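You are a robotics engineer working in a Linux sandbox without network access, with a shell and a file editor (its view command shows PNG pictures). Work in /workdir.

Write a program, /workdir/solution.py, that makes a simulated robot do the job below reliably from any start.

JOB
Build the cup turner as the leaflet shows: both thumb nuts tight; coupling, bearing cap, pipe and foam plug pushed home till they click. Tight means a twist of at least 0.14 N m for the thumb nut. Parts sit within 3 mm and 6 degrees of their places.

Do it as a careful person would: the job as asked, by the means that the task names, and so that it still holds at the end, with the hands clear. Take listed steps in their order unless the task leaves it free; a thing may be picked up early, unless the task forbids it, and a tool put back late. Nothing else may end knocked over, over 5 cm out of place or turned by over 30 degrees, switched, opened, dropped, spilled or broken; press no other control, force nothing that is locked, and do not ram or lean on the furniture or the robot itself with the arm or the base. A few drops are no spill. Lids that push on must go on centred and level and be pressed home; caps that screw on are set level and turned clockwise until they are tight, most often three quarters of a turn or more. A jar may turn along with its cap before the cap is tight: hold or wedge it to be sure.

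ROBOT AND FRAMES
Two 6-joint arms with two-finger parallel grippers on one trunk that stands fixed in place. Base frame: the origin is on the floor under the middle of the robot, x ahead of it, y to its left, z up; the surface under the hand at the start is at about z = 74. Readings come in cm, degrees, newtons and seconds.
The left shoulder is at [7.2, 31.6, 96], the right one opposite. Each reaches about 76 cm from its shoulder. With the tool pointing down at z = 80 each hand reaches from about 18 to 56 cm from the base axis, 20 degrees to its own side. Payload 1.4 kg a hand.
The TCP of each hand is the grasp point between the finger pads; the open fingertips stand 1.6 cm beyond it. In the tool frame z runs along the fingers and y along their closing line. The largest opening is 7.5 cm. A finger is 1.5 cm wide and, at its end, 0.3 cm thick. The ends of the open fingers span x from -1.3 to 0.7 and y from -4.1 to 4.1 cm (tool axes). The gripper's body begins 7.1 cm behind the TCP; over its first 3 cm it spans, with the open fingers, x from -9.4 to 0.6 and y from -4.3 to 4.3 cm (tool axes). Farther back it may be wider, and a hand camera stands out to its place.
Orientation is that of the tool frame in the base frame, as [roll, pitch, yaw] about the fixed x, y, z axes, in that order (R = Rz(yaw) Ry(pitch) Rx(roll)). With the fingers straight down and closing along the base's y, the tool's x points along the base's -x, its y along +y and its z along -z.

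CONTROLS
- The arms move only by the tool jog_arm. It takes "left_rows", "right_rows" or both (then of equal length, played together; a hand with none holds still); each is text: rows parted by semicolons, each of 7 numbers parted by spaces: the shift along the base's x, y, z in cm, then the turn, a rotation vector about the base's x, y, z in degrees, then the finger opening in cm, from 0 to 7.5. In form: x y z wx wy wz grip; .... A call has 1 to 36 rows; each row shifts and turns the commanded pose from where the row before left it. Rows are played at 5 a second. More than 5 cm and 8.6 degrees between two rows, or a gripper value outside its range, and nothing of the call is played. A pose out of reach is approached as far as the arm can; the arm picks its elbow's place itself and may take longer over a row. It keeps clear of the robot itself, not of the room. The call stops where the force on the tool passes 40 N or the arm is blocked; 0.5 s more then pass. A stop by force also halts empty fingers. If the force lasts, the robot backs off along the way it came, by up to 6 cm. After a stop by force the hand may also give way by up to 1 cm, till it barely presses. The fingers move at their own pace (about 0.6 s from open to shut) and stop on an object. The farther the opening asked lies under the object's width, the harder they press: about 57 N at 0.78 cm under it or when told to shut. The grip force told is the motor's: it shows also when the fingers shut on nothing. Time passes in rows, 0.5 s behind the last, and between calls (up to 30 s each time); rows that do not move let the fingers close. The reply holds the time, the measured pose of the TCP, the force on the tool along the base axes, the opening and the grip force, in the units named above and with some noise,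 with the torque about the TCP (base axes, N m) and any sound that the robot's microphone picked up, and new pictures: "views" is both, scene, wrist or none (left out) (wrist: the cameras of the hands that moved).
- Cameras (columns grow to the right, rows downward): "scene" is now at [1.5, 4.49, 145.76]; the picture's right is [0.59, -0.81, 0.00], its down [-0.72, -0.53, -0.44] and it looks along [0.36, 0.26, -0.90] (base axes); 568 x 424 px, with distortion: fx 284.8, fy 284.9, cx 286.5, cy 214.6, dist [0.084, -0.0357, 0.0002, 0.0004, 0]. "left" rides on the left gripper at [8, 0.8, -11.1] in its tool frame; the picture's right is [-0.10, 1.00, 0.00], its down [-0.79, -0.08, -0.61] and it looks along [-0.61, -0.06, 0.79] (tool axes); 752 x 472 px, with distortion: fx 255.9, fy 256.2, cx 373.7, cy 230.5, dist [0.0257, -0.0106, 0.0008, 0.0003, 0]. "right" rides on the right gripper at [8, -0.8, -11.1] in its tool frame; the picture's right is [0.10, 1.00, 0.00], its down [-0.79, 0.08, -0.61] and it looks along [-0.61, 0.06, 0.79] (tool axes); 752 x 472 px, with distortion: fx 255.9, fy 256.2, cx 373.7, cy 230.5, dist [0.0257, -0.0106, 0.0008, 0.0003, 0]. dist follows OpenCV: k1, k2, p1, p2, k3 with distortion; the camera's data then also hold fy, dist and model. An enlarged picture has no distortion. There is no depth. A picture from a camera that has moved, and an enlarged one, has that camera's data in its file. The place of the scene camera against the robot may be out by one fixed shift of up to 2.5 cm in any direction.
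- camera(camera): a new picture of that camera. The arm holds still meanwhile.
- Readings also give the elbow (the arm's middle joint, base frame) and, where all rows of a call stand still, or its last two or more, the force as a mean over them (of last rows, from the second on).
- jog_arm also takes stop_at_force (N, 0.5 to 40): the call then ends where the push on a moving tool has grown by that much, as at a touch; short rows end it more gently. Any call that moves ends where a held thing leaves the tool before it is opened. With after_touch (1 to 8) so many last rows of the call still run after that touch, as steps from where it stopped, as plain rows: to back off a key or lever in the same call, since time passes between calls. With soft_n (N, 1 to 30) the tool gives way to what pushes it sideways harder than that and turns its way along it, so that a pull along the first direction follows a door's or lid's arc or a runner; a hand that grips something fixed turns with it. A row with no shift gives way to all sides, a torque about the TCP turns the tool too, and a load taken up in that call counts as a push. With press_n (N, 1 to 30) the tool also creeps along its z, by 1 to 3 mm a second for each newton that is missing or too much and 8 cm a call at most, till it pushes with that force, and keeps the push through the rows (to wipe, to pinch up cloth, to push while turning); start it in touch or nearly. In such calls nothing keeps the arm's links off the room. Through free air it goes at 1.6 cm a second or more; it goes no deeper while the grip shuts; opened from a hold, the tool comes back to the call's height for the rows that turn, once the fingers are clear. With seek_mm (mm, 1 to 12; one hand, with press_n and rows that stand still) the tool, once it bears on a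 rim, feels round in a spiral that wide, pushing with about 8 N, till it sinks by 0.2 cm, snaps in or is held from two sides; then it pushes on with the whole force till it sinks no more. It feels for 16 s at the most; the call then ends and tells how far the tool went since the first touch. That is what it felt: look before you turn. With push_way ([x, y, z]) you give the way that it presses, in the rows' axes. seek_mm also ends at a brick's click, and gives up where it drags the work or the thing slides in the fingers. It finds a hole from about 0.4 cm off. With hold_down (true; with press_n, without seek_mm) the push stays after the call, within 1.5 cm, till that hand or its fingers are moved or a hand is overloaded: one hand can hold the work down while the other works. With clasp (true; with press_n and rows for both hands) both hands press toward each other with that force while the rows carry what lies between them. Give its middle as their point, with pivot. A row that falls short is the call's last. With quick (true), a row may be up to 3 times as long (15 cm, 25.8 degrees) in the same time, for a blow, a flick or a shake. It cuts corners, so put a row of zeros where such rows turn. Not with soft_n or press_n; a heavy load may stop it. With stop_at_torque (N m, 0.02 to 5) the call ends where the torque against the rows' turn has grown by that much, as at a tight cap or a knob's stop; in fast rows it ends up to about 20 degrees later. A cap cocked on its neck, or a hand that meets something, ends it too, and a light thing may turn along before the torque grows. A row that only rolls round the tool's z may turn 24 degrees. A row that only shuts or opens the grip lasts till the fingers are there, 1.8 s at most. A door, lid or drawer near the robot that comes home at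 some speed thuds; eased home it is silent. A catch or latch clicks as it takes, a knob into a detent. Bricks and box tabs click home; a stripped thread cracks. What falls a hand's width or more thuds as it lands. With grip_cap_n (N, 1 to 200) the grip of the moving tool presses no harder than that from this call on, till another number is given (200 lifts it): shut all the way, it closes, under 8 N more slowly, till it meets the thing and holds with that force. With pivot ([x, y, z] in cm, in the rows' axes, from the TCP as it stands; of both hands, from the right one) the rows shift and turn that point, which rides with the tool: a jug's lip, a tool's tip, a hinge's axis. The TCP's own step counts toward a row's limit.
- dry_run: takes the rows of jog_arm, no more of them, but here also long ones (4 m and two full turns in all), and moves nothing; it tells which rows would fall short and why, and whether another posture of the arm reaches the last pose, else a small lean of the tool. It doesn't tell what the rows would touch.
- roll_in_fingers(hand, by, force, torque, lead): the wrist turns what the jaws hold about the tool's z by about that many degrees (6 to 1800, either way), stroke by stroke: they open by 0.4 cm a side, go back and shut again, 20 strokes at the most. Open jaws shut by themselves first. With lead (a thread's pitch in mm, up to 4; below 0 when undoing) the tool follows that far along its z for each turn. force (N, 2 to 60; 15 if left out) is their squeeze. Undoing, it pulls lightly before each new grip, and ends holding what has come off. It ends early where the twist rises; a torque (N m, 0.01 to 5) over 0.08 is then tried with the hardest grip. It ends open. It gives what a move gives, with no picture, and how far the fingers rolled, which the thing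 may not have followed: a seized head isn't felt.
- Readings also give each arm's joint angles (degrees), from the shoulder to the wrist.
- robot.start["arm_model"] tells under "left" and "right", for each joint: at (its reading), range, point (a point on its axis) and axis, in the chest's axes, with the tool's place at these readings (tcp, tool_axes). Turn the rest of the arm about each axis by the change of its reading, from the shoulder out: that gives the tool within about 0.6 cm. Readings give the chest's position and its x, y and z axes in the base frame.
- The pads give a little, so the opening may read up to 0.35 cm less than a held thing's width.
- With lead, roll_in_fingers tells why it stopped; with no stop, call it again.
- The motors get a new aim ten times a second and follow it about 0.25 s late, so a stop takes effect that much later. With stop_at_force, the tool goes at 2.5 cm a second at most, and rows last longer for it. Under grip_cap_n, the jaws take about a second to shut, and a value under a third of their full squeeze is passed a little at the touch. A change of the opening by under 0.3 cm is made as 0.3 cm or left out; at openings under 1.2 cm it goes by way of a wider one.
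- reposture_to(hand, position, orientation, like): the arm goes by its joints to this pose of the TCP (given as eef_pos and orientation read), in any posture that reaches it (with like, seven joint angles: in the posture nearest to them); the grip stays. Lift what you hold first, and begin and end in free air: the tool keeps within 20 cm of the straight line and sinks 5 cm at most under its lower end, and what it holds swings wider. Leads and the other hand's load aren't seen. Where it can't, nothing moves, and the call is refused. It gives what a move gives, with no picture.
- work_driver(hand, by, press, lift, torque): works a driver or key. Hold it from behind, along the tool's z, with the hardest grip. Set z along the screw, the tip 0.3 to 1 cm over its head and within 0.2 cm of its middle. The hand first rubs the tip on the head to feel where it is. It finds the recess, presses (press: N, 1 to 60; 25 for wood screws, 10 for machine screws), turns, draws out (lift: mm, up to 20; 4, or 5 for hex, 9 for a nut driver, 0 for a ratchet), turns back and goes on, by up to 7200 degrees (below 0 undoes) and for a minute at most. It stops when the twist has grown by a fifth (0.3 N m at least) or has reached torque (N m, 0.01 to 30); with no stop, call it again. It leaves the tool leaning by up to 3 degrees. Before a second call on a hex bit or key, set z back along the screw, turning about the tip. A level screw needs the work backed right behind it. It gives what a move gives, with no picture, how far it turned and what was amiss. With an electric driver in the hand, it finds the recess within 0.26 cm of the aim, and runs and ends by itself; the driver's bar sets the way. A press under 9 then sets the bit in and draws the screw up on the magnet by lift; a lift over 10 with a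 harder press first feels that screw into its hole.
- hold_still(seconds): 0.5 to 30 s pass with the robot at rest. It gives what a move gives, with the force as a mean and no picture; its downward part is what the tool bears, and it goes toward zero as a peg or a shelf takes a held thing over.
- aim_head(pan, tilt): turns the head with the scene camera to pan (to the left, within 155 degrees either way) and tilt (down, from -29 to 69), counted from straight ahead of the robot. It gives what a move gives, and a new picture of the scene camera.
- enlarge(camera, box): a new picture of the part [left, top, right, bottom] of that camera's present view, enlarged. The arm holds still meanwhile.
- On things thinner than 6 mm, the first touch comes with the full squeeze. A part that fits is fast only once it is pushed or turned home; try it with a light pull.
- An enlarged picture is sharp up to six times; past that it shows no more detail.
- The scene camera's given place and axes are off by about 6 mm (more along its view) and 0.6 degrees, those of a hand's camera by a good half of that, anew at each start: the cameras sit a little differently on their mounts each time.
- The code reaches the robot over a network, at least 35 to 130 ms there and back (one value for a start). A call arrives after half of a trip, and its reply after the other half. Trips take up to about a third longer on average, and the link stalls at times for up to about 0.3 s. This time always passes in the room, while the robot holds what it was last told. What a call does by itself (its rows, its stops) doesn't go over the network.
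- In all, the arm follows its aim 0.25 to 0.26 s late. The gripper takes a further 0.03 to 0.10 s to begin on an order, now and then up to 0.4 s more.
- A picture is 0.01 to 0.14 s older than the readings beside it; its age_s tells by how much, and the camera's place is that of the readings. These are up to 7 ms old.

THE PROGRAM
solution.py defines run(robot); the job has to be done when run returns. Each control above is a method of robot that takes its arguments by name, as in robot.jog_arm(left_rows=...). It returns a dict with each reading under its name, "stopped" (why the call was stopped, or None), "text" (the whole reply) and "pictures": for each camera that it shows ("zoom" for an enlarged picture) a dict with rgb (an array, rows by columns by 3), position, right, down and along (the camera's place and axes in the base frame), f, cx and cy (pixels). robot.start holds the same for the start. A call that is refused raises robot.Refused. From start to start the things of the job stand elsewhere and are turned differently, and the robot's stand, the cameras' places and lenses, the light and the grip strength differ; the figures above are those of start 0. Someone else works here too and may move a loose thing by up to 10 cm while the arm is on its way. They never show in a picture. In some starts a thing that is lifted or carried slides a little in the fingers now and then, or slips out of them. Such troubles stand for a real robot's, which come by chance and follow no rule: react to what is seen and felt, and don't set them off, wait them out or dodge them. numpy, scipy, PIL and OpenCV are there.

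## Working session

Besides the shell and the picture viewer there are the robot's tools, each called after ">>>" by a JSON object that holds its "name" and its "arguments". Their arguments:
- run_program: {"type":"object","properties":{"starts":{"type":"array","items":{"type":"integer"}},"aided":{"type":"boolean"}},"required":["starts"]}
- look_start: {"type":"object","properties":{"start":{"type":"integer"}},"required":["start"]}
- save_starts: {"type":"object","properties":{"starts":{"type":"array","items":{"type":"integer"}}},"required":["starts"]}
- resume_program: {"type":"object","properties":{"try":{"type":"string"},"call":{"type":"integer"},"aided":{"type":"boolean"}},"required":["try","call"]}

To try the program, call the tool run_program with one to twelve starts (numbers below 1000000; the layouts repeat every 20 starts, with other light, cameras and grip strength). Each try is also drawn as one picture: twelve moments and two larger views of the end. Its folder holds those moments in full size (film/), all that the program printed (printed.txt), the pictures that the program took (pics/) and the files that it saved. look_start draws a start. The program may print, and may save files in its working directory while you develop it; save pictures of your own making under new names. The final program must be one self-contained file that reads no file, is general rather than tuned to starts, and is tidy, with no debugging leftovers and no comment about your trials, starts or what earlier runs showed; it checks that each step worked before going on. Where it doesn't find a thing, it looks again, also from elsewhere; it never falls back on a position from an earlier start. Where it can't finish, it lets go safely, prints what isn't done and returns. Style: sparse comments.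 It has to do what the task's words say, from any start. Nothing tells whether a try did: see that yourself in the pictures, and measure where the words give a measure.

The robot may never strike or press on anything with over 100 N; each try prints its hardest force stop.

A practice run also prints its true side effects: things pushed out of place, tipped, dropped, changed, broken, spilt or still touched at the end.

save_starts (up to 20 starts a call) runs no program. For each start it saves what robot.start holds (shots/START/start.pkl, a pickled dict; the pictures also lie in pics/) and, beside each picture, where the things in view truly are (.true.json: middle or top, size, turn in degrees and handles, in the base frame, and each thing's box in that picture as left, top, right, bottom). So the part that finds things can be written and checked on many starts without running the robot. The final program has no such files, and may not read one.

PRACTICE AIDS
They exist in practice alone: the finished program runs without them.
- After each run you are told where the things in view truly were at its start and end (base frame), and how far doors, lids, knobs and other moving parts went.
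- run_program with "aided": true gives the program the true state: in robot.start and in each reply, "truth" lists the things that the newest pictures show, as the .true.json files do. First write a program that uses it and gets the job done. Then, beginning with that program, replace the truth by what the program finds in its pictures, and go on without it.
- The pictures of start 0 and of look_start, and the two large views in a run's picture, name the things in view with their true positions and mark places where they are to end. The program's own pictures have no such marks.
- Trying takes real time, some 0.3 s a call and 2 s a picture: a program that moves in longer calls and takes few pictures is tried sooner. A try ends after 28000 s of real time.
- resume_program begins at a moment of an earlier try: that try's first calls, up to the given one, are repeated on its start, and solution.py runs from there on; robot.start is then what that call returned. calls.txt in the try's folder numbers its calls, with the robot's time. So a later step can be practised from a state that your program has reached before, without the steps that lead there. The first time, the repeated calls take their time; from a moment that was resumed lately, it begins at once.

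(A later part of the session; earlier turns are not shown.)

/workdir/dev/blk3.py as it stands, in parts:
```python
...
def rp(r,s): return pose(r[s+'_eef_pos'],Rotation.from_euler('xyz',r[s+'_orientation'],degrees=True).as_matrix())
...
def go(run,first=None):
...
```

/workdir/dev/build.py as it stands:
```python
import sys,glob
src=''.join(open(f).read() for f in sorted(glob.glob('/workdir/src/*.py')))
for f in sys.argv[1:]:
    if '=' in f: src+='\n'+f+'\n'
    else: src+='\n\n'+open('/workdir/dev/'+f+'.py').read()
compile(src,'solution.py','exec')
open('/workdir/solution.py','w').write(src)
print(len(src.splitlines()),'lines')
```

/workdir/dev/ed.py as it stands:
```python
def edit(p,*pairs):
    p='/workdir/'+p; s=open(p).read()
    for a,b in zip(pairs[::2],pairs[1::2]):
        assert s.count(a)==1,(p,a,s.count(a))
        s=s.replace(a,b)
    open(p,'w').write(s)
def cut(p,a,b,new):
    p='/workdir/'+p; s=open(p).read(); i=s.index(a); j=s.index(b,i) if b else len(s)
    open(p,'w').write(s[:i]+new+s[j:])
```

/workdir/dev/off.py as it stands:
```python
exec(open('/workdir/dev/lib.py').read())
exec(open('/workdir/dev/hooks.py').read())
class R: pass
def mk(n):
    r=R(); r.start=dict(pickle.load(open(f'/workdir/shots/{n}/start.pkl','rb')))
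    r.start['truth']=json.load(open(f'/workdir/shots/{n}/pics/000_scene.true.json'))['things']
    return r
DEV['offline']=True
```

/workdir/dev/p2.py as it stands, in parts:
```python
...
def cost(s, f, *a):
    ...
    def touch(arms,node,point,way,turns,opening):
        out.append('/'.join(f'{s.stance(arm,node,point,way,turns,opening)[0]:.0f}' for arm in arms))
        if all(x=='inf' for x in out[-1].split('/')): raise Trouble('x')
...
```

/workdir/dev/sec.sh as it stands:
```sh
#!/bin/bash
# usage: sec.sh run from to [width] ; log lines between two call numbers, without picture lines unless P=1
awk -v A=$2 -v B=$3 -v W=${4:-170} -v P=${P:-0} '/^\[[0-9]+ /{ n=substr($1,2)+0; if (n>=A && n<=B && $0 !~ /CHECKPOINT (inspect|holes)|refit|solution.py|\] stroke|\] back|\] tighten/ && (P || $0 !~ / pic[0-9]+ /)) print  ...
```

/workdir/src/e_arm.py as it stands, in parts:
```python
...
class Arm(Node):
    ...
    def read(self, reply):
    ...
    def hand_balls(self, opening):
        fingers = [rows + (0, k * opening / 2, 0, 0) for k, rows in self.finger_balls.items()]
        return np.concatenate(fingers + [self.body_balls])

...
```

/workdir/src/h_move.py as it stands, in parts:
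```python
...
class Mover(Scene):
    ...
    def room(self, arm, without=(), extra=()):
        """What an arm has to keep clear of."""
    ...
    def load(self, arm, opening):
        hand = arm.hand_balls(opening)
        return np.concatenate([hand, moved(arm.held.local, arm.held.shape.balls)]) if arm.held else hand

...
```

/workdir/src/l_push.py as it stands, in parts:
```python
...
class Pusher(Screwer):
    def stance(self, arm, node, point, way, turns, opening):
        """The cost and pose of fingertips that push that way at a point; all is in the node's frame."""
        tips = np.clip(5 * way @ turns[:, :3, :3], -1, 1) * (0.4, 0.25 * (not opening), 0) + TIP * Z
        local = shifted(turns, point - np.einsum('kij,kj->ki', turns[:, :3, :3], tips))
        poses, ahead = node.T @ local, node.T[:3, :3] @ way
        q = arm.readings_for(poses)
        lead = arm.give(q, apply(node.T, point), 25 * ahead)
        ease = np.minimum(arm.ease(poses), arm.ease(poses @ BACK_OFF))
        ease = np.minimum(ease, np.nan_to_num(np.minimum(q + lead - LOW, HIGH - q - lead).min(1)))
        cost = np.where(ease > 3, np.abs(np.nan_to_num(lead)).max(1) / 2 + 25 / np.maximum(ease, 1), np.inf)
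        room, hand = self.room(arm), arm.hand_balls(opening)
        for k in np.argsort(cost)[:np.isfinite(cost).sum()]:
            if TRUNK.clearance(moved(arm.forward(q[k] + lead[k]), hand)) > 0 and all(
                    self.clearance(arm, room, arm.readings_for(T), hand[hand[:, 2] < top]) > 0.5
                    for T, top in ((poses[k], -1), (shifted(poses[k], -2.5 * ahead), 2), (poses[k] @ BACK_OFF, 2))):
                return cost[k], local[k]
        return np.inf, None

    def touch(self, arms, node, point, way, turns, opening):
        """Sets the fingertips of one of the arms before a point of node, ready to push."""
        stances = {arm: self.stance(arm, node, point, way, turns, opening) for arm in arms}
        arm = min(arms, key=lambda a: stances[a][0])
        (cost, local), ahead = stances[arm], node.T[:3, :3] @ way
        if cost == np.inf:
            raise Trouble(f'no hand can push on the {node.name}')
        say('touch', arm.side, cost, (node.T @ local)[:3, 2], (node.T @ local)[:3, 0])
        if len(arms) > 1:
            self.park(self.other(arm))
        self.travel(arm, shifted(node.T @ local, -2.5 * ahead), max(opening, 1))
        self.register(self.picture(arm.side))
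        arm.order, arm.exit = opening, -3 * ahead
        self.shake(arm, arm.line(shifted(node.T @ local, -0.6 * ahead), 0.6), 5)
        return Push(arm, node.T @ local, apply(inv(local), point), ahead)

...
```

```bash
cd /workdir; export OMP_NUM_THREADS=1 OPENBLAS_NUM_THREADS=1
python - <<'E'
exec(open('/workdir/dev/ed.py').read())
edit('/workdir/src/l_push.py',
'def stance(self, arm, node, point, way, turns, opening):','def stance(self, arm, room, node, point, way, turns, opening):',
'room, hand = self.room(arm), arm.hand_balls(opening)\n        for k in np.argsort(cost)[:np.isfinite','hand = arm.hand_balls(opening)\n        for k in np.argsort(cost)[:np.isfinite',
'self.stance(arm, node, point, way, turns, opening) for arm in arms}','self.stance(arm, self.room(arm, arms), node, point, way, turns, opening) for arm in arms}')
E
grep -n "def clutter" -A8 src/h_move.py; sed -i 's/s.stance(arm,node/s.stance(arm,s.room(arm,arms),node/' dev/p2.py;  python dev/p2.py 9; python dev/build.py hooks t8 "RESUME=('046_start29',535)" MAXT=3 MAXS=3000
```

```text
64:    def clutter(self, without=()):
65-        """The things on the table, and the space around the work that has not been looked at."""
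66-        (low, high), every = self.span(), (-150, 150)
67-        blocks = [block(every, (high, 150), (0, 150)), block((10, 150), (-150, low), (70, 82)),
68-                  block((72 if self.things['leaflet'].known else 50, 150), every, (70, 101))]
69-        for kit, frame in [(board.kit[0], board.T @ board.kit[1]) for board in self.boards() if board.kit]:
70-            blocks += carried([b for name in kit for b in RAILS.get(name, [])], frame)
71-        return blocks + [b for thing in self.known() if thing not in without for b in carried(thing.shape.blocks, thing.T)]
72-
2885 linesTraceback (most recent call last):
  File "<stdin>", line 2, in <module>
  File "<string>", line 2, in edit
FileNotFoundError: [Errno 2] No such file or directory: '/workdir//workdir/src/l_push.py'
Traceback (most recent call last):
  File "/workdir/dev/p2.py", line 13, in <module>
    t0=time.time(); s=upto(n,'pipe'); cap=s.things['bearing cap']; line=f'{n} top '+cost(s,s.on_top,cap,0)
                                                                                    ~~~~^^^^^^^^^^^^^^^^^^
  File "/workdir/dev/p2.py", line 10, in cost
    with contextlib.suppress(Trouble): f(*a)
                                       ~^^^^
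  File "/workdir/src/l_push.py", line 59, in on_top
    return self.touch(self.arms, cap, (aside, 0, 0.7), -Z, turns, 0)
           ~~~~~~~~~~^^^^^^^^^^^^^^^^^^^^^^^^^^^^^^^^^^^^^^^^^^^^^^^
  File "/workdir/dev/p2.py", line 7, in touch
    out.append('/'.join(f'{s.stance(arm,s.room(arm,arms),node,point,way,turns,opening)[0]:.0f}' for arm in arms))
               ~~~~~~~~^^^^^^^^^^^^^^^^^^^^^^^^^^^^^^^^^^^^^^^^^^^^^^^^^^^^^^^^^^^^^^^^^^^^^^^^^^^^^^^^^^^^^^^^^
  File "/workdir/dev/p2.py", line 7, in <genexpr>
    out.append('/'.join(f'{s.stance(arm,s.room(arm,arms),node,point,way,turns,opening)[0]:.0f}' for arm in arms))
                           ~~~~~~~~^^^^^^^^^^^^^^^^^^^^^^^^^^^^^^^^^^^^^^^^^^^^^^^^^^^
TypeError: Pusher.stance() takes 7 positional arguments but 8 were given
```

>>> {"name": "resume_program", "arguments": {"try": "046_start29", "call": 535}}

```text
start 29: the program ran to its end; ended at 1548 s after 92 calls; force stops 0; side effects: none; picture: runs/052_start29/film.png
truly, at the start (base frame, cm): turner base middle [39.4, 25.4, 75.0], turned -79.0 degrees; motor upright middle [36.2, 64.4, 81.0], turned -88.0 degrees; pipe upright middle [36.4, 57.4, 80.0], turned -88.0 degrees; drip tray middle [25.9, -4.9, 76.7], turned -92.0 degrees; geared motor middle [36.8, 49.3, 79.0], turned 97.0 degrees; clamp bar middle [19.3, 64.8, 76.4], turned -170.0 degrees; bearing bush middle [35.7, -13.6, 77.6], turned 176.0 degrees; thumb nut middle [25.3, 65.3, 76.4], turned 6.0 degrees; thumb nut middle [34.3, 43.5, 75.1], turned 2.0 degrees; shaft coupling middle [35.9, -6.6, 77.1], turned 89.0 degrees; bearing cap middle [46.4, 57.7, 74.6], turned -143.0 degrees; banded pipe middle [43.9, -5.3, 76.8], turned 176.0 degrees; green foam plug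 middle [36.1, 1.6, 78.6], turned -92.0 degrees; motor parts board middle [30.5, 56.2, 75.4], turned -88.0 degrees; pipe parts board middle [34.4, -5.1, 75.0], turned -92.0 degrees; purple t-shirt middle [35.1, -44.0, 76.8], its own corners (two of the hem, then the upper outer ends) [[33.3, -50.3, 74.2], [42.0, -47.4, 74.2], [44.7, -44.4, 74.1], [26.9, -48.4, 74.1]], the middle of its top edge [37.2, -34.0, 74.2], 20% lying open
truly, at the end (base frame, cm): turner base middle [39.4, 25.5, 75.0], turned -79.0 degrees; motor upright middle [37.1, 36.7, 81.3], turned -79.0 degrees; pipe upright middle [39.3, 25.9, 80.3], turned -79.0 degrees; drip tray middle [41.1, 17.1, 76.6], turned -79.0 degrees; geared motor middle [37.3, 36.0, 83.6], turned 23.0 degrees; clamp bar middle [37.1, 36.8, 86.6], turned 101.0 degrees; bearing bush middle [39.3, 25.9, 83.6], turned -169.0 degrees; thumb nut middle [33.5, 36.1, 87.8], turned -61.0 degrees; thumb nut middle [40.8, 37.4, 87.8], turned 158.0 degrees; shaft coupling middle [37.8, 33.4, 83.6], turned 77.0 degrees; bearing cap middle [39.3, 25.9, 85.9], turned -79.0 degrees; banded pipe middle [43.9, -5.3, 76.8], turned -168.0 degrees; green foam plug middle [36.1, 1.6, 78.7], turned 1.0 degrees; cup turner leaflet middle [63.3, 31.4, 87.3], turned -79.0 degrees; pipe parts board middle [34.4, -5.1, 75.0], turned -92.0 degrees; motor parts board middle [30.5, 56.2, 75.4], turned -88.0 degrees
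t=1548 done: 9 troubles: ['593:no hand can push on the bearing cap', '594:no hand can push on the bearing cap', '626:no hand can push on the bearing cap', '627:no hand can push on the bearing cap']
ll
    if len(DEV.get('troubles', [])) > globals().get('MAXT', 3) or DEV['t'] > globals().get('MAXS', 2500): raise RuntimeError('dev stop')
                                                                                                          ^^^^^^^^^^^^^^^^^^^^^^^^^^^^^^
RuntimeError: dev stop

done 269s real, cpu 52
```

```bash
cd /workdir; export OMP_NUM_THREADS=1 OPENBLAS_NUM_THREADS=1
cat dev/ed.py
python - <<'E'
exec(open('/workdir/dev/ed.py').read())
edit('src/l_push.py',
'def stance(self, arm, node, point, way, turns, opening):','def stance(self, arm, room, node, point, way, turns, opening):',
'room, hand = self.room(arm), arm.hand_balls(opening)\n        for k in np.argsort(cost)[:np.isfinite','hand = arm.hand_balls(opening)\n        for k in np.argsort(cost)[:np.isfinite',
'self.stance(arm, node, point, way, turns, opening) for arm in arms}','self.stance(arm, self.room(arm, arms), node, point, way, turns, opening) for arm in arms}')
E
python dev/p2.py 9; python dev/build.py hooks t8 "RESUME=('046_start29',535)" MAXT=3 MAXS=3000
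```

```text
def edit(p,*pairs):
    p='/workdir/'+p; s=open(p).read()
    for a,b in zip(pairs[::2],pairs[1::2]):
        assert s.count(a)==1,(p,a,s.count(a))
        s=s.replace(a,b)
    open(p,'w').write(s)
def cut(p,a,b,new):
    p='/workdir/'+p; s=open(p).read(); i=s.index(a); j=s.index(b,i) if b else len(s)
    open(p,'w').write(s[:i]+new+s[j:])
9 top 4/inf picks[36, 6] Rx18 5s
2885 lines
```

>>> {"name": "resume_program", "arguments": {"try": "046_start29", "call": 535}}

```text
start 29: the program ran to its end; ended at 1873 s after 221 calls; force stops 0; side effects: none; picture: runs/053_start29/film.png
truly, at the start (base frame, cm): turner base middle [39.4, 25.4, 75.0], turned -79.0 degrees; motor upright middle [36.2, 64.4, 81.0], turned -88.0 degrees; pipe upright middle [36.4, 57.4, 80.0], turned -88.0 degrees; drip tray middle [25.9, -4.9, 76.7], turned -92.0 degrees; geared motor middle [36.8, 49.3, 79.0], turned 97.0 degrees; clamp bar middle [19.3, 64.8, 76.4], turned -170.0 degrees; bearing bush middle [35.7, -13.6, 77.6], turned 176.0 degrees; thumb nut middle [25.3, 65.3, 76.4], turned 6.0 degrees; thumb nut middle [34.3, 43.5, 75.1], turned 2.0 degrees; shaft coupling middle [35.9, -6.6, 77.1], turned 89.0 degrees; bearing cap middle [46.4, 57.7, 74.6], turned -143.0 degrees; banded pipe middle [43.9, -5.3, 76.8], turned 176.0 degrees; green foam plug middle [36.1, 1.6, 78.6], turned -92.0 degrees; motor parts board middle [30.5, 56.2, 75.4], turned -88.0 degrees; pipe parts board middle [34.4, -5.1, 75.0], turned -92.0 degrees; purple t-shirt middle [35.1, -44.0, 76.8], its own corners (two of the hem, then the upper outer ends) [[33.3, -50.3, 74.2], [42.0, -47.4, 74.2], [44.7, -44.4, 74.1], [26.9, -48.4, 74.1]], the middle of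 its top edge [37.2, -34.0, 74.2], 20% lying open
truly, at the end (base frame, cm): turner base middle [39.4, 25.5, 75.0], turned -79.0 degrees; motor upright middle [37.1, 37.0, 81.4], turned -79.0 degrees; pipe upright middle [39.3, 25.9, 80.4], turned -79.0 degrees; drip tray middle [41.1, 17.1, 76.6], turned -79.0 degrees; geared motor middle [37.2, 36.3, 83.6], turned -79.0 degrees; clamp bar middle [37.0, 37.2, 86.6], turned 101.0 degrees; bearing bush middle [39.3, 25.9, 83.6], turned -171.0 degrees; thumb nut middle [33.5, 36.4, 87.9], turned -61.0 degrees; thumb nut middle [40.7, 37.8, 87.9], turned 159.0 degrees; shaft coupling middle [37.7, 33.7, 83.6], turned 21.0 degrees; bearing cap middle [39.3, 25.8, 85.8], turned 101.0 degrees; banded pipe middle [39.7, 23.9, 83.5], turned 13.0 degrees; green foam plug middle [41.4, 15.3, 83.4], turned 166.0 degrees; motor parts board middle [30.5, 56.2, 75.4], turned -88.0 degrees; purple t-shirt middle [35.1, -44.0, 76.8], its own corners (two of the hem, then the upper outer ends) [[33.3, -50.3, 74.2], [42.0, -47.4, 74.2], [44.7, -44.4, 74.1], [26.9, -48.4, 74.1]], the middle of its top edge [37.2, -34.0, 74.2], 20% lying open
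t=1860 done: 12 troubles: ['668:the pipe does not click']
done 650s real, cpu 74
```

```bash
cd /workdir; dev/sec.sh 053_start29 535 760 190 | grep -v "ways\|inspect"
```

```text
[535 0s] resumed [-0.13 -0.27 0.29 -0.24 -0.01 0.05]
[535 0s] resumed [-0.34 0.14 0.02 0.03 -0.4 -0.22]
[535 0s] CHECKPOINT bearing cap
[548 1363s] gripped bearing cap 1.40 1.33 [-0.07 -0.13 -0.09 -0.21 0.18 0.05]
[549 1364s] lifted [ 0.7 0.7 -0.8] [-0.02 -0.06 0.85 -0.12 0.06 -0.17]
[552 1382s] hold [-0.06 0. -0.02 0.08 0.62 0.18] 0.00
[560 1400s] gripped bearing cap 1.20 1.05 [ 0.03 -0.05 -0.13 -0.15 0.1 -0.08]
[565 1418s] hold [-0.12 0.02 0.04 -0.62 -0.34 -0.28] 0.00
[575 1442s] gripped bearing cap 1.20 1.05 [ 0.02 -0.12 0.13 -0.14 -0.28 0.04]
[580 1458s] hold [-0. -0. 0.02 0.6 -0.06 -0.22] 0.00
[591 1483s] try 0 [0. 0. 0.] 1.22
[592 1486s] fed 0.97 [0.9 0.2 8.1] [0.01 0.16 0.97]
[593 1488s] try 1 [-0.04 0.04 -0. ] 1.14
[594 1492s] fed 0.96 [1.9 1.5 8.1] [-0.01 0.16 0.96]
[595 1494s] try 2 [ 0.01 -0.08 0. ] 1.32
[596 1497s] fed 0.10 [-0.6 -0.4 2.1] [-0.08 0.06 0.1 ]
[600 1501s] bearing cap sits [ 0.01 0.05 -0.05 -0.19 0.05 -0.2 ]
[600 1501s] touch left 4.15 [-0.02 -0. -1. ] [-0.21 0.98 0. ]
[606 1521s] press 0 -0.05 [ 0.11 0.07 -0. ] [-1.1 1. 1.1] None
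[607 1523s] press 2 -0.03 [ 0.11 0.04 -0. ] [0. 0.2 1.9] None
[608 1524s] press 4 0.00 [ 0.09 -0.03 -0. ] [ 1.9 -1.7 5. ] None
[609 1526s] press 6 0.02 [ 0.06 0.01 -0. ] [-1.3 0.5 5.4] None
[610 1528s] press 8 0.05 [ 0.06 -0.01 -0. ] [-1.8 0.7 8.6] None
[611 1529s] press 10 0.07 [ 0.08 0.09 -0. ] [-0.5 0.3 10.7] None
[612 1531s] press 12 0.11 [ 0.08 -0.01 -0. ] [ 0.9 -0.5 12.3] None
[613 1532s] press 14 0.11 [ 0.09 0.06 -0. ] [-0.8 -0.2 13.6] None
[614 1534s] press 16 0.12 [ 0.08 0.02 -0. ] [ 1.3 -0.6 16.8] None
[615 1536s] press 18 0.15 [ 0.06 -0.09 -0. ] [-0.2 0.2 18.4] None
[616 1537s] jog_arm heard: snap
[619 1542s] pressed 20 0.15 None True
[620 1543s] CHECKPOINT pipe
[629 1568s] gripped pipe 2.14 1.99 [-0. 0.05 -0.02 0.19 -0.06 -0.09]
[630 1570s] lifted [ 2.1 0.4 -1. ] [-0.2 -0. 0.84 -0.2 0.17 0.2 ]
[633 1574s] hold [ 0.06 -0.01 -0.09 0.23 -0.25 0.05] 0.00
[640 1589s] try 0 [0. 0. 0.] 8.87
[641 1593s] fed 7.95 [ 0.1 -3. -0.1] [ 7.95 0.09 -0.35]
[642 1595s] try 1 [-0. 0.08 -0.09] 8.90
[643 1599s] fed 7.97 [ 0.4 -1.9 -0.3] [ 7.97 0.3 -0.12]
[644 1601s] try 2 [ 0. -0.16 0.01] 8.80
[645 1605s] fed 7.91 [-2.4 -4.5 -0.7] [ 7.91 0.06 -0.18]
[646 1607s] try 3 [0. 0.16 0.12] 8.74
[647 1611s] fed 6.75 [ 1.3 0.8 -0.5] [6.75 0.07 0.29]
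[648 1617s] fed 2.00 [ 0.8 0.6 -0.8] [2. 0.08 0.3 ]
[655 1630s] try 0 [0. 0. 0.] 2.02
[656 1634s] fed -0.49 [ 0.5 -1.7 -1.3] [-0.49 -0.17 0.23]
[656 1634s] touch left 6.33 [ 0.57 -0.65 -0.5 ] [ 0.35 -0.36 0.87]
[658 1640s] again False (motor bar n1 n2)
[660 1648s] press 0 -0.22 [ 0.09 0.02 -0.02] [0.8 1.5 1.1] ([-0.4 1.7 -0.9] [-0.05 -0.04 -0.04 -0.22 0.29 -0.21])
[661 1649s] press 2 0.03 [ 0.04 0.01 -0.13] [-0.3 -2.8 -0.3] ([-0.2 1.4 -1.3] [-0.06 -0.34 0.03 -0.46 0.49 -0.53])
[662 1651s] press 4 0.13 [-0.02 -0. -0.04] [ 1.2 -2.9 -0.4] ([-0.3 1.9 -0.3] [-0.09 -0.43 -0.04 -0.6 0.47 -0.51])
[663 1652s] press 6 0.26 [-0.06 -0.01 0.02] [ 2.8 -3.5 1. ] ([-0.5 3.3 -2.4] [-0.05 -0.39 0.08 -0.67 0.53 -0.59])
[664 1654s] press 8 0.31 [-0.11 -0.03 0.1 ] [ -0.9 -10.9 1.1] ([-0.9 5.4 -0.4] [-0.04 -0.43 -0.01 -0.88 0.56 -0.34])
[665 1656s] press 10 0.45 [-0.15 -0.03 0.1 ] [ 0.6 -12.4 0.3] ([-0.8 7.1 -0.9] [-0.07 -0.46 -0.06 -0.82 0.64 -0.54])
[666 1657s] press 12 0.50 [-0.2 -0.05 0.17] [ -1. -17.7 0. ] ([-1.1 7.4 -0.3] [-0.07 -0.48 -0.04 -0.67 0.91 -0.62])
[667 1660s] jog_arm stopped in row 5 (right hand): the arm was blocked
[667 1660s] pressed 14 0.50 stopped in row 5 (right hand): the arm was blocked False
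[668 1661s] TROUBLE the pipe does not click
[673 1672s] hold [ 0. 0. -0.04 0.14 -1.87 -0.15] 0.00
[676 1674s] again False (PU MU motor coup bush cap bar n1 n2)
[680 1688s] try 0 [0. 0. 0.] 8.76
[681 1692s] fed 6.93 [ 0.6 0.4 -1.2] [ 6.93 -0.05 0.25]
[682 1698s] fed 2.05 [-1.9 -1.7 -0.2] [ 2.05 -0.08 0.17]
[689 1710s] try 0 [0. 0. 0.] 2.01
[690 1714s] fed -0.49 [ 1.6 0.2 -1. ] [-0.49 -0.24 0.22]
[690 1714s] touch left 5.22 [ 0.62 -0.7 -0.36] [ 0.24 -0.26 0.93]
[692 1720s] again False (cap)
[694 1726s] press 0 -0.13 [ 0.07 0.01 -0.09] [-4.7 -6.9 -1. ] ([-1.2 -0.3 0.5] [-0.21 -0.17 -0.13 -1.2 0.48 0.17])
[695 1728s] press 2 0.07 [ 0.08 0.01 -0.09] [ 1.1 -1.2 0.1] ([0. 1.9 0.2] [-0.16 -0.29 -0.15 -1.14 0.56 -0.02])
[696 1730s] press 4 0.13 [-0.01 -0. -0.01] [-0.4 -4.6 -0.4] ([-1. -0.6 0.6] [-0.16 -0.32 -0.06 -1.19 0.46 -0.24])
[697 1731s] press 6 0.26 [-0.04 -0.01 0.01] [ 0.5 -6.1 -0.2] ([-0.7 3.3 0.2] [-0.16 -0.32 -0.1 -1.27 0.65 -0.2 ])
[698 1733s] press 8 0.32 [-0.07 -0.01 0.11] [ 1.7 -7.5 0.4] ([-0.6 5.2 0. ] [-0.15 -0.39 -0.3 -1.26 0.63 0.02])
[699 1734s] press 10 0.42 [-0.14 -0.03 0.13] [ 0. -11.3 -0.1] ([-1.3 7.5 -1.5] [-0.08 -0.39 -0.18 -1.62 0.89 -0.21])
[700 1736s] press 12 0.49 [-0.18 -0.03 0.18] [ -0.5 -16.2 0.3] ([-1.8 8.1 -0.1] [-0.08 -0.44 -0.21 -1.59 0.88 -0.21])
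[701 1738s] jog_arm heard: snap
[704 1743s] pressed 14 0.49 None True
[709 1749s] pipe sits [ 0.01 -0.16 0.12 3.09 0.58 0.91]
[709 1749s] CHECKPOINT foam plug
[720 1781s] jog_arm stopped in row 1 (left hand): the held thing left the tool
[721 1782s] gripped foam plug 5.60 4.41 [ 0.08 0.14 -0.03 0.33 -0.12 0.12]
[722 1784s] lifted [ 0.7 -1.7 -0.6] [-0.3 0.19 0.75 0.49 0.59 -0.18]
[725 1788s] again False (bush)
[725 1788s] hold [ 0.09 -0.01 0.06 0.2 0.21 -0.03] 0.00
[731 1803s] try 0 [0. 0. 0.] 3.67
[732 1807s] fed 1.78 [ 0.1 -0.5 0.2] [ 1.78 -0.05 0. ]
[733 1811s] fed -0.37 [-0.5 -1.3 -1. ] [-0.37 -0. 0.07]
[734 1812s] jog_arm stopped in row 3 (left hand): the held thing left the tool
[737 1815s] foam plug sits [-0.05 0.2 -0.07 -0.97 -0.18 -0.7 ]
[738 1823s] touch right 4.72 [ 0.01 0.86 -0.51] [-1. 0.05 0.07]
[741 1834s] touch left 6.33 [ 0.57 -0.65 -0.5 ] [ 0.34 -0.37 0.86]
[743 1838s] again False (bar n1 n2)
[745 1846s] press 0 0.09 [0.2 0.04 0.12] [-0.2 -0.8 -0.4] ([-0.7 0.7 0.7] [-0.08 -0.13 -0.16 -0.74 0.13 0.41])
[746 1847s] press 2 0.39 [0.11 0.02 0.11] [ 1.1 -0.8 -0.3] ([-0.6 0.4 -0.2] [-0.04 -0.21 -0.05 -0.5 0.31 0.21])
[747 1849s] press 2 0.48 [0.27 0.06 0.05] [ 1. -1.1 -0.4] ([ 1.1 1.7 -0.8] [-0.02 -0.11 -0.06 -0.36 0.18 0.26])
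[748 1850s] press 4 0.58 [0.08 0.02 0.01] [ 2.4 -3.4 -0.8] ([-0.3 3.1 -0.5] [-0.04 -0.16 -0.07 -0.71 0.37 0.36])
[749 1852s] jog_arm heard: snap
[752 1857s] pressed 6 0.58 None True
```

View /workdir/runs/053_start29/film.png

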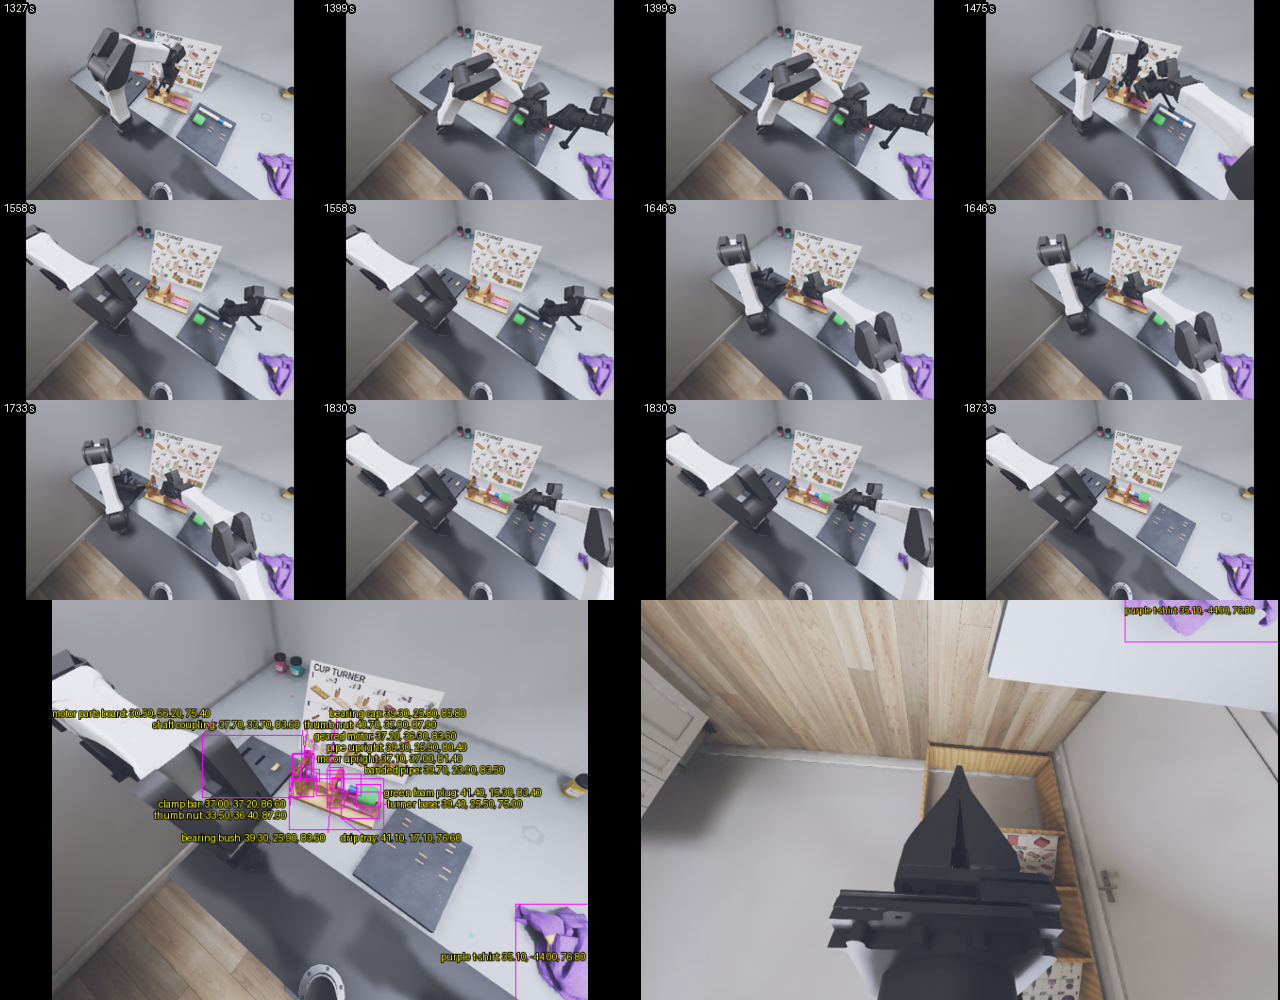

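```bash
cd /workdir; export OMP_NUM_THREADS=1 OPENBLAS_NUM_THREADS=1
sed -n 1,63p src/h_move.py
python - <<'E'
import pickle,numpy as np,glob,os
np.set_printoptions(precision=1,suppress=True,linewidth=170)
L=pickle.load(open('runs/053_start29/log.pkl','rb'))
for i,(n,k,r) in enumerate(L):
    c=536+i
    if c in (666,667,700,701):
        print(c,n,r.get('stopped'),r['right_eef_pos'],r['right_ft_force'],r['right_joint angles'],r['t']); print('  ',k.get('right_rows'))
E
```

```text
# ---------------------------------------------------------------- moving

def tremor(moving, still):
    """A fading tremor that frees the joints of their friction."""
    sizes = np.r_[np.full(moving - 1, 1.8), np.linspace(2, 0.8, still), 0]
    return np.outer(sizes * (-1) ** np.arange(len(sizes)), FRICTION * (1, 1, -1, 1, -1, 1))


class Mover(Scene):
    def other(self, arm):
        return self.right if arm is self.left else self.left

    def jog(self, plans, **options):
        """Plays the joint aims of one or both arms; tells why it stopped, if it did."""
        rows = {arm: [] for arm in plans}
        for aims in zip(*plans.values()):
            count = max(arm.strides(arm.aim, aim, 3 if 'quick' in options else 1) for arm, aim in zip(plans, aims))
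            for arm, aim in zip(plans, aims):
                rows[arm] += arm.rows(arm.aim, aim, count)
                arm.aim = aim
        for k in range(0, max(map(len, rows.values())), 36):
            texts = {arm.side + '_rows': ';'.join(rows[arm][k:k + 36]) for arm in plans}
            stopped = self.call('jog_arm', views='none', **texts, **options)['stopped']
            if stopped:
                for arm in plans:
                    arm.aim = arm.q
                return stopped

    def follow(self, arm, path):
        """Moves through free air."""
        if np.isnan(path).any():
            raise Trouble('a pose is out of reach')
        if self.jog({arm: arm.aims(path)}):
            raise Trouble(f'the {arm.side} arm was stopped')
        arm.aim = arm.q + np.clip(arm.aim - arm.q, -1.3 * FRICTION, 1.3 * FRICTION)

    def slide(self, arm, T, pace=1.0):
        self.follow(arm, arm.line(T, pace))

    def shake(self, arm, path, rows=9, **options):
        if np.isnan(path).any():
            raise Trouble('a pose is out of reach')
        if self.jog({arm: np.concatenate([path, [path[-1]] * rows]) + tremor(len(path), rows)}, **options):
            raise Trouble(f'the {arm.side} arm was stopped')

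    def settle(self, arm, T, within=0.1, tip=None):
        """Brings the tool, or its point tip, within that distance of its place in free air."""
        for gain in (0.75, 0.5, 0.4, 0.3):
            miss = gap(arm.T, T)
            lever = 0 * Z if tip is None else tip - arm.T[:3, 3]
            if norm(miss[:3] + np.cross(miss[3:], lever) * RAD) < within and norm(miss[3:]) < 7 * within:
                return
            if norm(miss[:3]) > 0.5 and arm.force @ unit(miss[:3]) < -11:
                raise Trouble(f'the {arm.side} hand meets something')
            self.shake(arm, arm.readings_for(T[None]))
            arm.aim = arm.aim + gain * (arm.q - arm.aim)

    def fingers(self, arm, opening, **options):
        arm.order = float(np.clip(opening, 0, WIDEST))
        self.jog({arm: [arm.aim]}, **options)

666 jog_arm None [39.91, 22.51, 84.36] [-1.0, -17.7, 0.0] [59.5, 59.4, 0.0, 54.4, 27.6, 87.0, -50.4] 1657.3
   -1.7057 1.4014 -0.6720 1.0749 1.7526 2.5098 0.0000;1.6447 -0.2774 2.8593 2.3972 -3.4102 -1.4123 0.0000;-1.2731 0.2308 -2.2281 -1.8582 2.6522 1.1084 0.0000;0.9139 -0.1541 1.5886 1.3319 -1.8945 -0.7848 0.0000;-0.3629 0.0681 -0.6372 -0.5301 0.7577 0.3181 0.0000
667 jog_arm stopped in row 5 (right hand): the arm was blocked; the commanded pose is now the measured one [40.19, 21.59, 84.15] [1.9, 1.4, -0.4] [59.4, 59.7, 0.0, 53.5, 30.2, 89.0, -50.8] 1659.5
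   -1.7203 1.2832 -0.6625 1.0111 1.7166 2.5923 0.0000;1.6430 -0.2910 2.8926 2.4767 -3.3712 -1.4919 0.0000;-1.2719 0.2416 -2.2538 -1.9203 2.6217 1.1701 0.0000;0.9129 -0.1616 1.6072 1.3761 -1.8728 -0.8290 0.0000;-0.3625 0.0712 -0.6446 -0.5478 0.7490 0.3357 0.0000
700 jog_arm None [39.92, 22.5, 84.4] [-0.5, -16.2, 0.3] [59.7, 61.7, 0.0, 49.1, 32.5, 88.1, -49.8] 1736.1
   -1.6833 1.3427 -0.7613 1.0542 1.8091 2.4006 0.0000;1.6681 -0.2277 2.8525 2.3724 -3.4089 -1.3300 0.0000;-1.2915 0.1921 -2.2232 -1.8388 2.6515 1.0445 0.0000;0.9269 -0.1265 1.5849 1.3182 -1.8937 -0.7391 0.0000;-0.3682 0.0570 -0.6359 -0.5245 0.7576 0.2999 0.0000
701 jog_arm None [39.85, 22.68, 84.39] [0.0, -18.5, 1.1] [59.8, 62.0, 0.0, 48.5, 32.7, 88.0, -49.9] 1737.9
   -1.7117 1.2736 -0.7501 0.9903 1.7813 2.4762 0.0000;1.6684 -0.2377 2.8870 2.4493 -3.3741 -1.4083 0.0000;-1.2918 0.2001 -2.2499 -1.8988 2.6243 1.1053 0.0000;0.9271 -0.1320 1.6041 1.3609 -1.8744 -0.7826 0.0000;-0.3683 0.0594 -0.6435 -0.5417 0.7498 0.3172 0.0000
```

```bash
cd /workdir; export OMP_NUM_THREADS=1 OPENBLAS_NUM_THREADS=1
cat dev/blk3.py; grep -n "def give" -A12 src/e_arm.py; grep -n "STIFF\|FRICTION =" src/e_arm.py; grep -l "was blocked" runs/0[3-5]*/log.txt | wc -l
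```

```text
exec(open('/workdir/dev/off.py').read())
import re
def rp(r,s): return pose(r[s+'_eef_pos'],Rotation.from_euler('xyz',r[s+'_orientation'],degrees=True).as_matrix())
S=Scene(mk(0)); A={'left':S.left,'right':S.right}
def go(run,first=None):
    L=pickle.load(open(f'/workdir/runs/{run}/log.pkl','rb')); st=pickle.load(open(f'/workdir/runs/{run}/start.pkl','rb'))
    C={s:rp(st,s) for s in A}; prev=st; t=0; laststop=False
    for i,(n,k,r) in enumerate(L):
        if n!='jog_arm':
            t=r.get('t',t); continue
        m=re.search(r'row (\d+)',r['stopped'] or '')
        for s in C:
            if s+'_rows' in k:
                rows=[list(map(float,x.split())) for x in k[s+'_rows'].split(';')]
                for x in rows[:int(m[1]) if m else None]: C[s]=nudged(C[s],np.array(x[:6]))
                M=rp(prev if m else r,s); g=gap(M,C[s]); dq=A[s].inverse(C[s])-A[s].inverse(M)
                mine=bool(m) and s in r['stopped'] and 'blocked' in r['stopped']
                if (mine or norm(g[:3])>8.5 and not m) and not laststop:
                    yield mine,run,i+1,s[0],norm(g[:3]),norm(g[3:]),dq,(m[1] if m else '-'),len(rows),r['t']-t,norm(gap(rp(prev,s),rp(r,s))[:3]),'outside' in (r['stopped'] or ''),bool(k.get('left_rows') and k.get('right_rows'))
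                if m: C[s]=rp(r,s)
        prev=r; t=r['t']; laststop=bool(m)
rows=[x for d in sorted(glob.glob('/workdir/runs/04[12]_*')) for x in go(d.split('/')[-1])]
np.set_printoptions(precision=0,suppress=True)
for x in rows:
    if x[0]: print('B',x[1][-7:],*x[2:4],'%.1f %.0f'%x[4:6],x[6],x[7],x[8],'%.1fs'%x[9],x[11],x[12])
free=[x for x in rows if not x[0]]
print(len(free))
for j in range(6):
    x=max(free,key=lambda x:abs(x[6][j])); print('F',j,x[1][-7:],*x[2:4],'%.1f %.0f'%x[4:6],x[6],x[8],'%.1fs moved %.2f'%x[9:11])
for x in sorted(free,key=lambda x:x[10])[:8]: print('S',x[1][-7:],*x[2:4],'%.1f %.0f'%x[4:6],x[6],x[8],'%.1fs moved %.2f'%x[9:11])
187:    def give(self, q, point, force):
188-        """How far the aims have to lie beyond the joints for a push with that force at that point."""
189-        torques = [sign * (T[..., :3, axis] * np.cross(point - T[..., :3, 3], force)).sum(-1) / 100
190-                   for T, (_, axis, sign, _) in zip(self.frames(q), self.joints)]
191-        return np.stack(torques, -1) / STIFFNESS
192-
193-    def strides(self, start, aim, length):
194-        step = gap(self.forward(start), self.forward(aim)) / length
195-        return int(max(norm(step[:3]) / 4.6, norm(step[3:]) / 8)) + 1
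196-
197-    def rows(self, start, aim, count):
198-        poses = self.forward(np.linspace(start, aim, count + 1))
199-        return [' '.join(f'{v:.4f}' for v in (*gap(a, b), min(self.order, WIDEST))) for a, b in zip(poses, poses[1:])]
7:STIFFNESS = np.array([1.4, 1.4, 1.4, 0.18, 0.18, 0.18])  # N m for each degree that a joint is short of its aim
8:FRICTION = np.array([0.25, 0.8, 0.4, 0.55, 0.45, 0.35])
191:        return np.stack(torques, -1) / STIFFNESS
12
```

```bash
cd /workdir; export OMP_NUM_THREADS=1 OPENBLAS_NUM_THREADS=1
python - <<'E'
s=open('dev/blk3.py').read()
s=s.replace("C={s:rp(st,s) for s in A}; prev=st;","C={s:rp(st,s) for s in A}; prev=st; L0=L;")
s=s[:s.index("rows=[x for d in")]+'''
rows=[x for d in sorted(glob.glob('/workdir/runs/04[1-6]_*')) if os.path.exists(d+'/start.pkl') and os.path.exists(d+'/log.pkl') and 'resumed' not in open(d+'/log.txt').read(300) for x in go(d.split('/')[-1])]
np.set_printoptions(precision=0,suppress=True)
for x in rows:
    if x[0]: print('B',x[1][-7:],*x[2:4],'%.1f %.0f'%x[4:6],x[6],x[7],x[8],'%.1fs'%x[9],x[11],x[12])
free=[x for x in rows if not x[0]]
print(len(free))
for x in sorted(free,key=lambda x:-x[4])[:12]: print('S',x[1][-7:],*x[2:4],'%.1f %.0f'%x[4:6],x[6],x[8],'%.1fs moved %.2f'%x[9:11])
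'''
open('dev/blk4.py','w').write(s)
E
python dev/blk4.py; grep -h "was blocked" runs/04[3-9]*/log.txt runs/05*/log.txt | grep pressed | cut -c1-120
```

```text
B start16 383 r 8.8 17 [  3.   0.  -3. -12.  -6.   0.] 5 5 2.0s False True
B start16 479 r 15.7 27 [ -2.  12.   7.   7. -10.  -1.] 3 5 1.1s False False
B start16 512 r 14.7 27 [-0.  7.  8. 11. -5. -1.] 5 5 2.1s True False
B start20 378 r 14.7 22 [ 0. 10.  6.  5.  1.  0.] 5 5 2.1s True True
B start20 403 r 13.8 20 [-0.  8.  8.  4.  1.  0.] 5 5 1.6s True True
B start22 433 r 9.3 19 [  3.   3.  -9. -12.  -6.   0.] 5 5 2.2s False True
B start22 537 r 12.7 22 [-2.  9.  7.  4. -7. -2.] 2 5 1.1s True False
B start22 552 r 11.2 19 [-1.  9.  5.  4. -5. -1.] 5 5 2.1s True False
B start22 554 r 12.7 20 [-1. 10.  7.  3. -5. -0.] 3 5 1.0s True False
B start22 571 r 10.9 17 [-0.  9.  6.  2. -5. -0.] 5 5 1.5s True False
B start22 573 r 12.3 19 [-0. 10.  6.  2. -6.  0.] 3 5 1.0s True False
B start22 605 r 8.3 12 [ 0.  5.  6.  1. -2.  1.] 1 3 0.7s True False
B start22 620 r 11.4 19 [-0.  9.  5.  4. -4.  0.] 3 5 1.1s True False
B start22 622 r 12.2 19 [-0. 10.  6.  3. -5.  0.] 3 5 1.0s True False
B start22 624 r 13.1 21 [-1. 10.  8.  2. -5. -0.] 3 5 1.0s True False
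B start22 640 r 11.0 17 [-0.  9.  6.  2. -4.  0.] 3 5 1.1s True False
B start22 642 r 11.8 18 [-0. 10.  6.  1. -5.  0.] 3 5 1.1s True False
B start22 699 r 11.7 19 [ 0. 10.  6.  4. -3.  0.] 3 5 1.1s True False
B start22 714 r 11.0 17 [-0.  9.  7.  2. -3. -0.] 5 5 1.6s True False
B start22 716 r 12.3 19 [-0. 10.  7.  2. -4.  0.] 3 5 1.1s True False
B start22 770 r 11.3 17 [-0.  9.  6.  1. -2.  0.] 3 5 1.1s True False
B start22 786 r 10.2 14 [-0.  8.  7. -1. -1. -0.] 5 5 1.6s True False
B start22 788 r 12.0 16 [ 0.  9.  9. -3. -2.  1.] 1 5 0.7s True False
B start26 438 r 16.1 26 [ 0. 11.  6.  9.  1.  2.] 3 5 1.1s True True
B start26 454 r 15.3 25 [ 0. 10.  7.  8.  1.  1.] 3 5 1.0s True True
B start28 512 r 15.7 22 [  0.   6.  17.  -4. -11.  -1.] 5 5 1.8s True False
B start28 527 r 14.3 22 [  0.  10.   5.   3. -12.   1.] 1 5 0.8s True False
B start28 529 r 14.8 22 [  0.   9.   9.   0. -12.   1.] 3 5 1.1s True False
B start28 547 r 14.4 22 [  0.  11.   6.   3. -11.   0.] 3 5 1.2s True False
B start29 489 r 14.4 23 [ 1. 10.  4.  8.  8.  1.] 5 5 2.2s True True
B start29 505 r 14.4 22 [-0.  8.  7.  6.  5. -1.] 5 5 1.7s True True
B start29 522 r 14.2 21 [-0.  8.  7.  6.  5. -1.] 5 5 2.1s True True
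B start29 554 r 14.0 21 [-1.  8.  7.  4.  5.  1.] 5 5 1.7s True True
B start29 570 r 14.2 21 [-0.  8.  7.  6.  6. -1.] 5 5 2.1s True True
B start29 588 r 14.2 21 [-0.  8.  7.  5.  5. -1.] 5 5 2.1s True True
B start29 624 r 13.2 21 [-0.  7.  6.  7.  7. -0.] 5 5 2.1s True True
B start29 639 r 13.6 20 [-0.  7.  8.  4.  6.  0.] 5 5 2.1s True True
B start29 657 r 15.1 22 [0. 9. 8. 5. 6. 0.] 3 5 1.1s True True
B start29 693 r 12.8 19 [-0.  6.  8.  5.  6. -1.] 5 5 2.1s True True
B start29 708 r 12.9 19 [-0.  7.  8.  4.  6. -0.] 5 5 2.3s True True
B start29 725 r 11.8 18 [-0.  5.  7.  5.  5. -1.] 5 5 2.1s True True
B start31 380 r 11.8 25 [  4.   0.  -4. -19.  -7.   1.] 5 5 2.0s False True
B start36 466 r 8.7 18 [  3.  -1.   0. -15.  -6.  -0.] 5 5 2.1s False True
266
S start31 610 r 16.0 30 [-2. nan nan nan -8. -1.] 5 1.6s moved 0.35
S start31 587 r 15.5 29 [ -1.  27. -16.  16.  -9.  -2.] 5 0.8s moved 0.00
S start31 609 r 15.3 30 [ -2.  28. -18.  19.  -8.  -2.] 5 1.5s moved 0.17
S start31 567 r 15.2 29 [-1. 18. -1. 11. -8. -2.] 5 0.7s moved 0.01
S start28 416 r 15.0 32 [  4.   2.  -5. -24. -13.   1.] 5 1.6s moved 0.12
S start31 586 r 14.8 28 [ -1.  23. -11.  13.  -9.  -2.] 5 0.8s moved 0.02
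S start31 608 r 14.6 29 [ -2.  25. -14.  16.  -8.  -2.] 5 1.6s moved 0.14
S start28 511 r 14.5 20 [  0.   4.  18.  -5. -10.  -1.] 5 1.6s moved 0.13
S start31 566 r 14.4 28 [-1. 16. -0. 10. -8. -2.] 5 0.8s moved 0.09
S start31 642 r 14.2 29 [-1. 21. -8. 14. -7. -2.] 5 1.6s moved 0.14
S start26 437 r 14.1 23 [0. 9. 6. 7. 1. 1.] 5 1.6s moved 0.51
S start16 478 r 13.9 24 [-2. 10.  7.  6. -9. -1.] 5 1.7s moved 0.17
[496 1233s] pressed 22 2.80 stopped in row 5 (right hand): the arm was blocked (hand on something outside); the commande
[526 1307s] pressed 20 1.73 stopped in row 5 (right hand): the arm was blocked (hand on something outside); the commande
[566 1410s] pressed 22 1.55 stopped in row 5 (right hand): the arm was blocked (hand on something outside); the commande
[594 1484s] pressed 14 0.76 stopped in row 5 (right hand): the arm was blocked (hand on something outside); the commande
[667 1660s] pressed 14 0.50 stopped in row 5 (right hand): the arm was blocked; the commanded pose is now the measured o
```

```bash
cd /workdir; ls runs/053_start29 | grep -v "^v[0-9]\|^spy\|^ck_"; ls runs/053_start29/film | head -40; cat runs/053_start29/printed.txt; cat src/k_nut.py | sed -n 1,110p
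```

```text
calls.txt
film
film.png
log.pkl
log.txt
pics
printed.txt
solution.py
start.pkl
views.pkl
00_1327s.png
01_1399s.png
02_1399s.png
03_1475s.png
04_1558s.png
05_1558s.png
06_1646s.png
07_1646s.png
08_1733s.png
09_1830s.png
10_1830s.png
11_1873s.png
t=1860 done: 12 troubles: ['668:the pipe does not click']
done 650s real, cpu 74


# ---------------------------------------------------------------- thumb nuts

PITCH, TIGHT = 0.1, 0.26  # cm for a turn, and the twist to aim at in N m


class Screwer(Handler):
    def over_nut(self, nut, yaws):
        """Tool poses that hold a nut from above."""
        host = self.things['motor upright'].T
        centre = host @ pose((*SEATS[nut.name].at[:2], nut.local[2, 3] + 1.38))
        return centre @ about(2, np.asarray(yaws) - heading(host[:3, 0])) @ turn(180 * Y)

    def swing(self, arm, nut):
        """The first and last yaw of the longest free stroke."""
        yaws, room, hand = np.arange(270, -271, -5), self.room(arm, (nut, self.other(arm))), arm.hand_balls(4.2)
        poses = self.over_nut(nut, yaws)
        free = [e > 7 and self.clearance(arm, room, q, hand[hand[:, 2] < -2]) > 0.5
                for e, q in zip(arm.ease(poses), arm.readings_for(poses))]
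        runs = [[yaw for _, yaw in run] for good, run in itertools.groupby(zip(free, yaws), lambda p: p[0]) if good]
        run = max(runs, key=len, default=[0])
        return run[0], run[-1]

    def regrip(self, nut):
        """Sets the open hand that can turn it the farthest round a nut on its stud."""
        arm = max(self.arms, key=lambda a: -np.diff(self.swing(a, nut)))
        first, last = self.swing(arm, nut)
        if first - last < 55:
            raise Trouble(f'there is no room to turn the {nut.name}')
        self.park(self.other(arm))
        self.travel(arm, self.over_nut(nut, first) @ BACK_OFF, 4.2)
        self.expect(nut, self.picture(arm.side))
        arm.exit = 4.5 * Z
        self.slide(arm, self.over_nut(nut, first) @ pose((0, 0, -1.2)))
        self.close_look(arm.side, nut.T[:3, 3], 3)
        self.settle(arm, self.over_nut(nut, first), 0.1)
        return arm

    def start_nut(self, arm, nut, opening):
        """Leaves a held nut on its stud; tells the arm if its hand can go on to turn it from where it is."""
        host, seat = self.things['motor upright'], SEATS[nut.name]
        askew = angle(arm.T[:3, 2], -Z) > 8 or norm(nut.local[:2, 3]) > 0.3
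        if askew:
            self.release(arm, nut, opening, seat.proud)
        arm.held, arm.exit, nut.fitted = None, None if askew else 4.5 * Z, True
        self.put(nut, host, host.T @ pose(seat.at + seat.proud * Z), (0.03, 0.03, 0.08, 0.5, 0.5, 0))
        if not askew and -np.diff(self.swing(arm, nut)) > 120:
            return arm
        self.fingers(arm, opening)
        self.leave(arm)

    def screw(self, arm, nut):
        """Runs a nut that stands on its stud down, and tightens it."""
        arm, seat = arm or self.regrip(nut), SEATS[nut.name]
        first, last = self.swing(arm, nut)

        def yaw():
            return (first + last) / 2 + wrap(heading(-arm.T[:3, 0]) - (first + last) / 2)

        def arc(to, step, press=0.0):
            poses = self.over_nut(nut, np.linspace(yaw(), to, int(abs(to - yaw()) / step) + 2)[1:])
            poses[:-1, 2, 3] += 0.3 * (not press)
            path = arm.readings_for(poses)
            return path + arm.give(path, nut.T[:3, 3], -press * Z)

        def tighten():
            self.fingers(arm, 0, grip_cap_n=200)
            aim, twists = yaw(), [0]
            while aim > last and (len(twists) < 12 or twists[-1] > 0.13):
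                aim -= 5
                self.jog({arm: arm.aims(arc(aim, 20, 1.5))})
                twists.append(arm.moment[2])
                say('tighten', aim, yaw(), arm.moment)
                if np.mean(twists[-2:]) > TIGHT:
                    return True
            return False

        seated = False
        for stroke in range(32):
            self.fingers(arm, 0, grip_cap_n=18)
            if not 1.6 < arm.opening < 2.5:
                raise Trouble(f'the fingers missed the {nut.name}')
            if not seated:
                before = yaw()
                seated = self.jog({arm: arm.aims(arc(last, 15, 2.5))}, quick=True, stop_at_torque=0.11)
                seated = seated or arm.moment[2] > 0.13
                nut.local[2, 3] = max(nut.local[2, 3] - PITCH * (before - yaw()) / 360, seat.at[2])
                say('stroke', stroke, seated, gap(self.over_nut(nut, yaw()), arm.T), arm.moment, arm.opening, nut.local[2, 3])
            if seated and yaw() > last + 45:
                if tighten():
                    break
                seated = False
            self.fingers(arm, 4.2)
            self.shake(arm, arc(first, 21), 4, quick=True)
            say('back', gap(self.over_nut(nut, yaw()), arm.T))
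            if stroke % 5 == 2:
                self.belief.loosen(nut, 0.1 * np.eye(6)[2])
                self.close_look(arm.side, nut.T[:3, 3], 3)
        else:
            raise Trouble(f'the {nut.name} does not get tight')
        self.fingers(arm, 4.2, grip_cap_n=200)
        self.leave(arm)
        self.belief.loosen(nut, 0.1 * np.eye(6)[2])
        self.close_look(arm.side, nut.T[:3, 3], 3)
        say(nut.name, 'sits', gap(pose(seat.at), nut.local))
```

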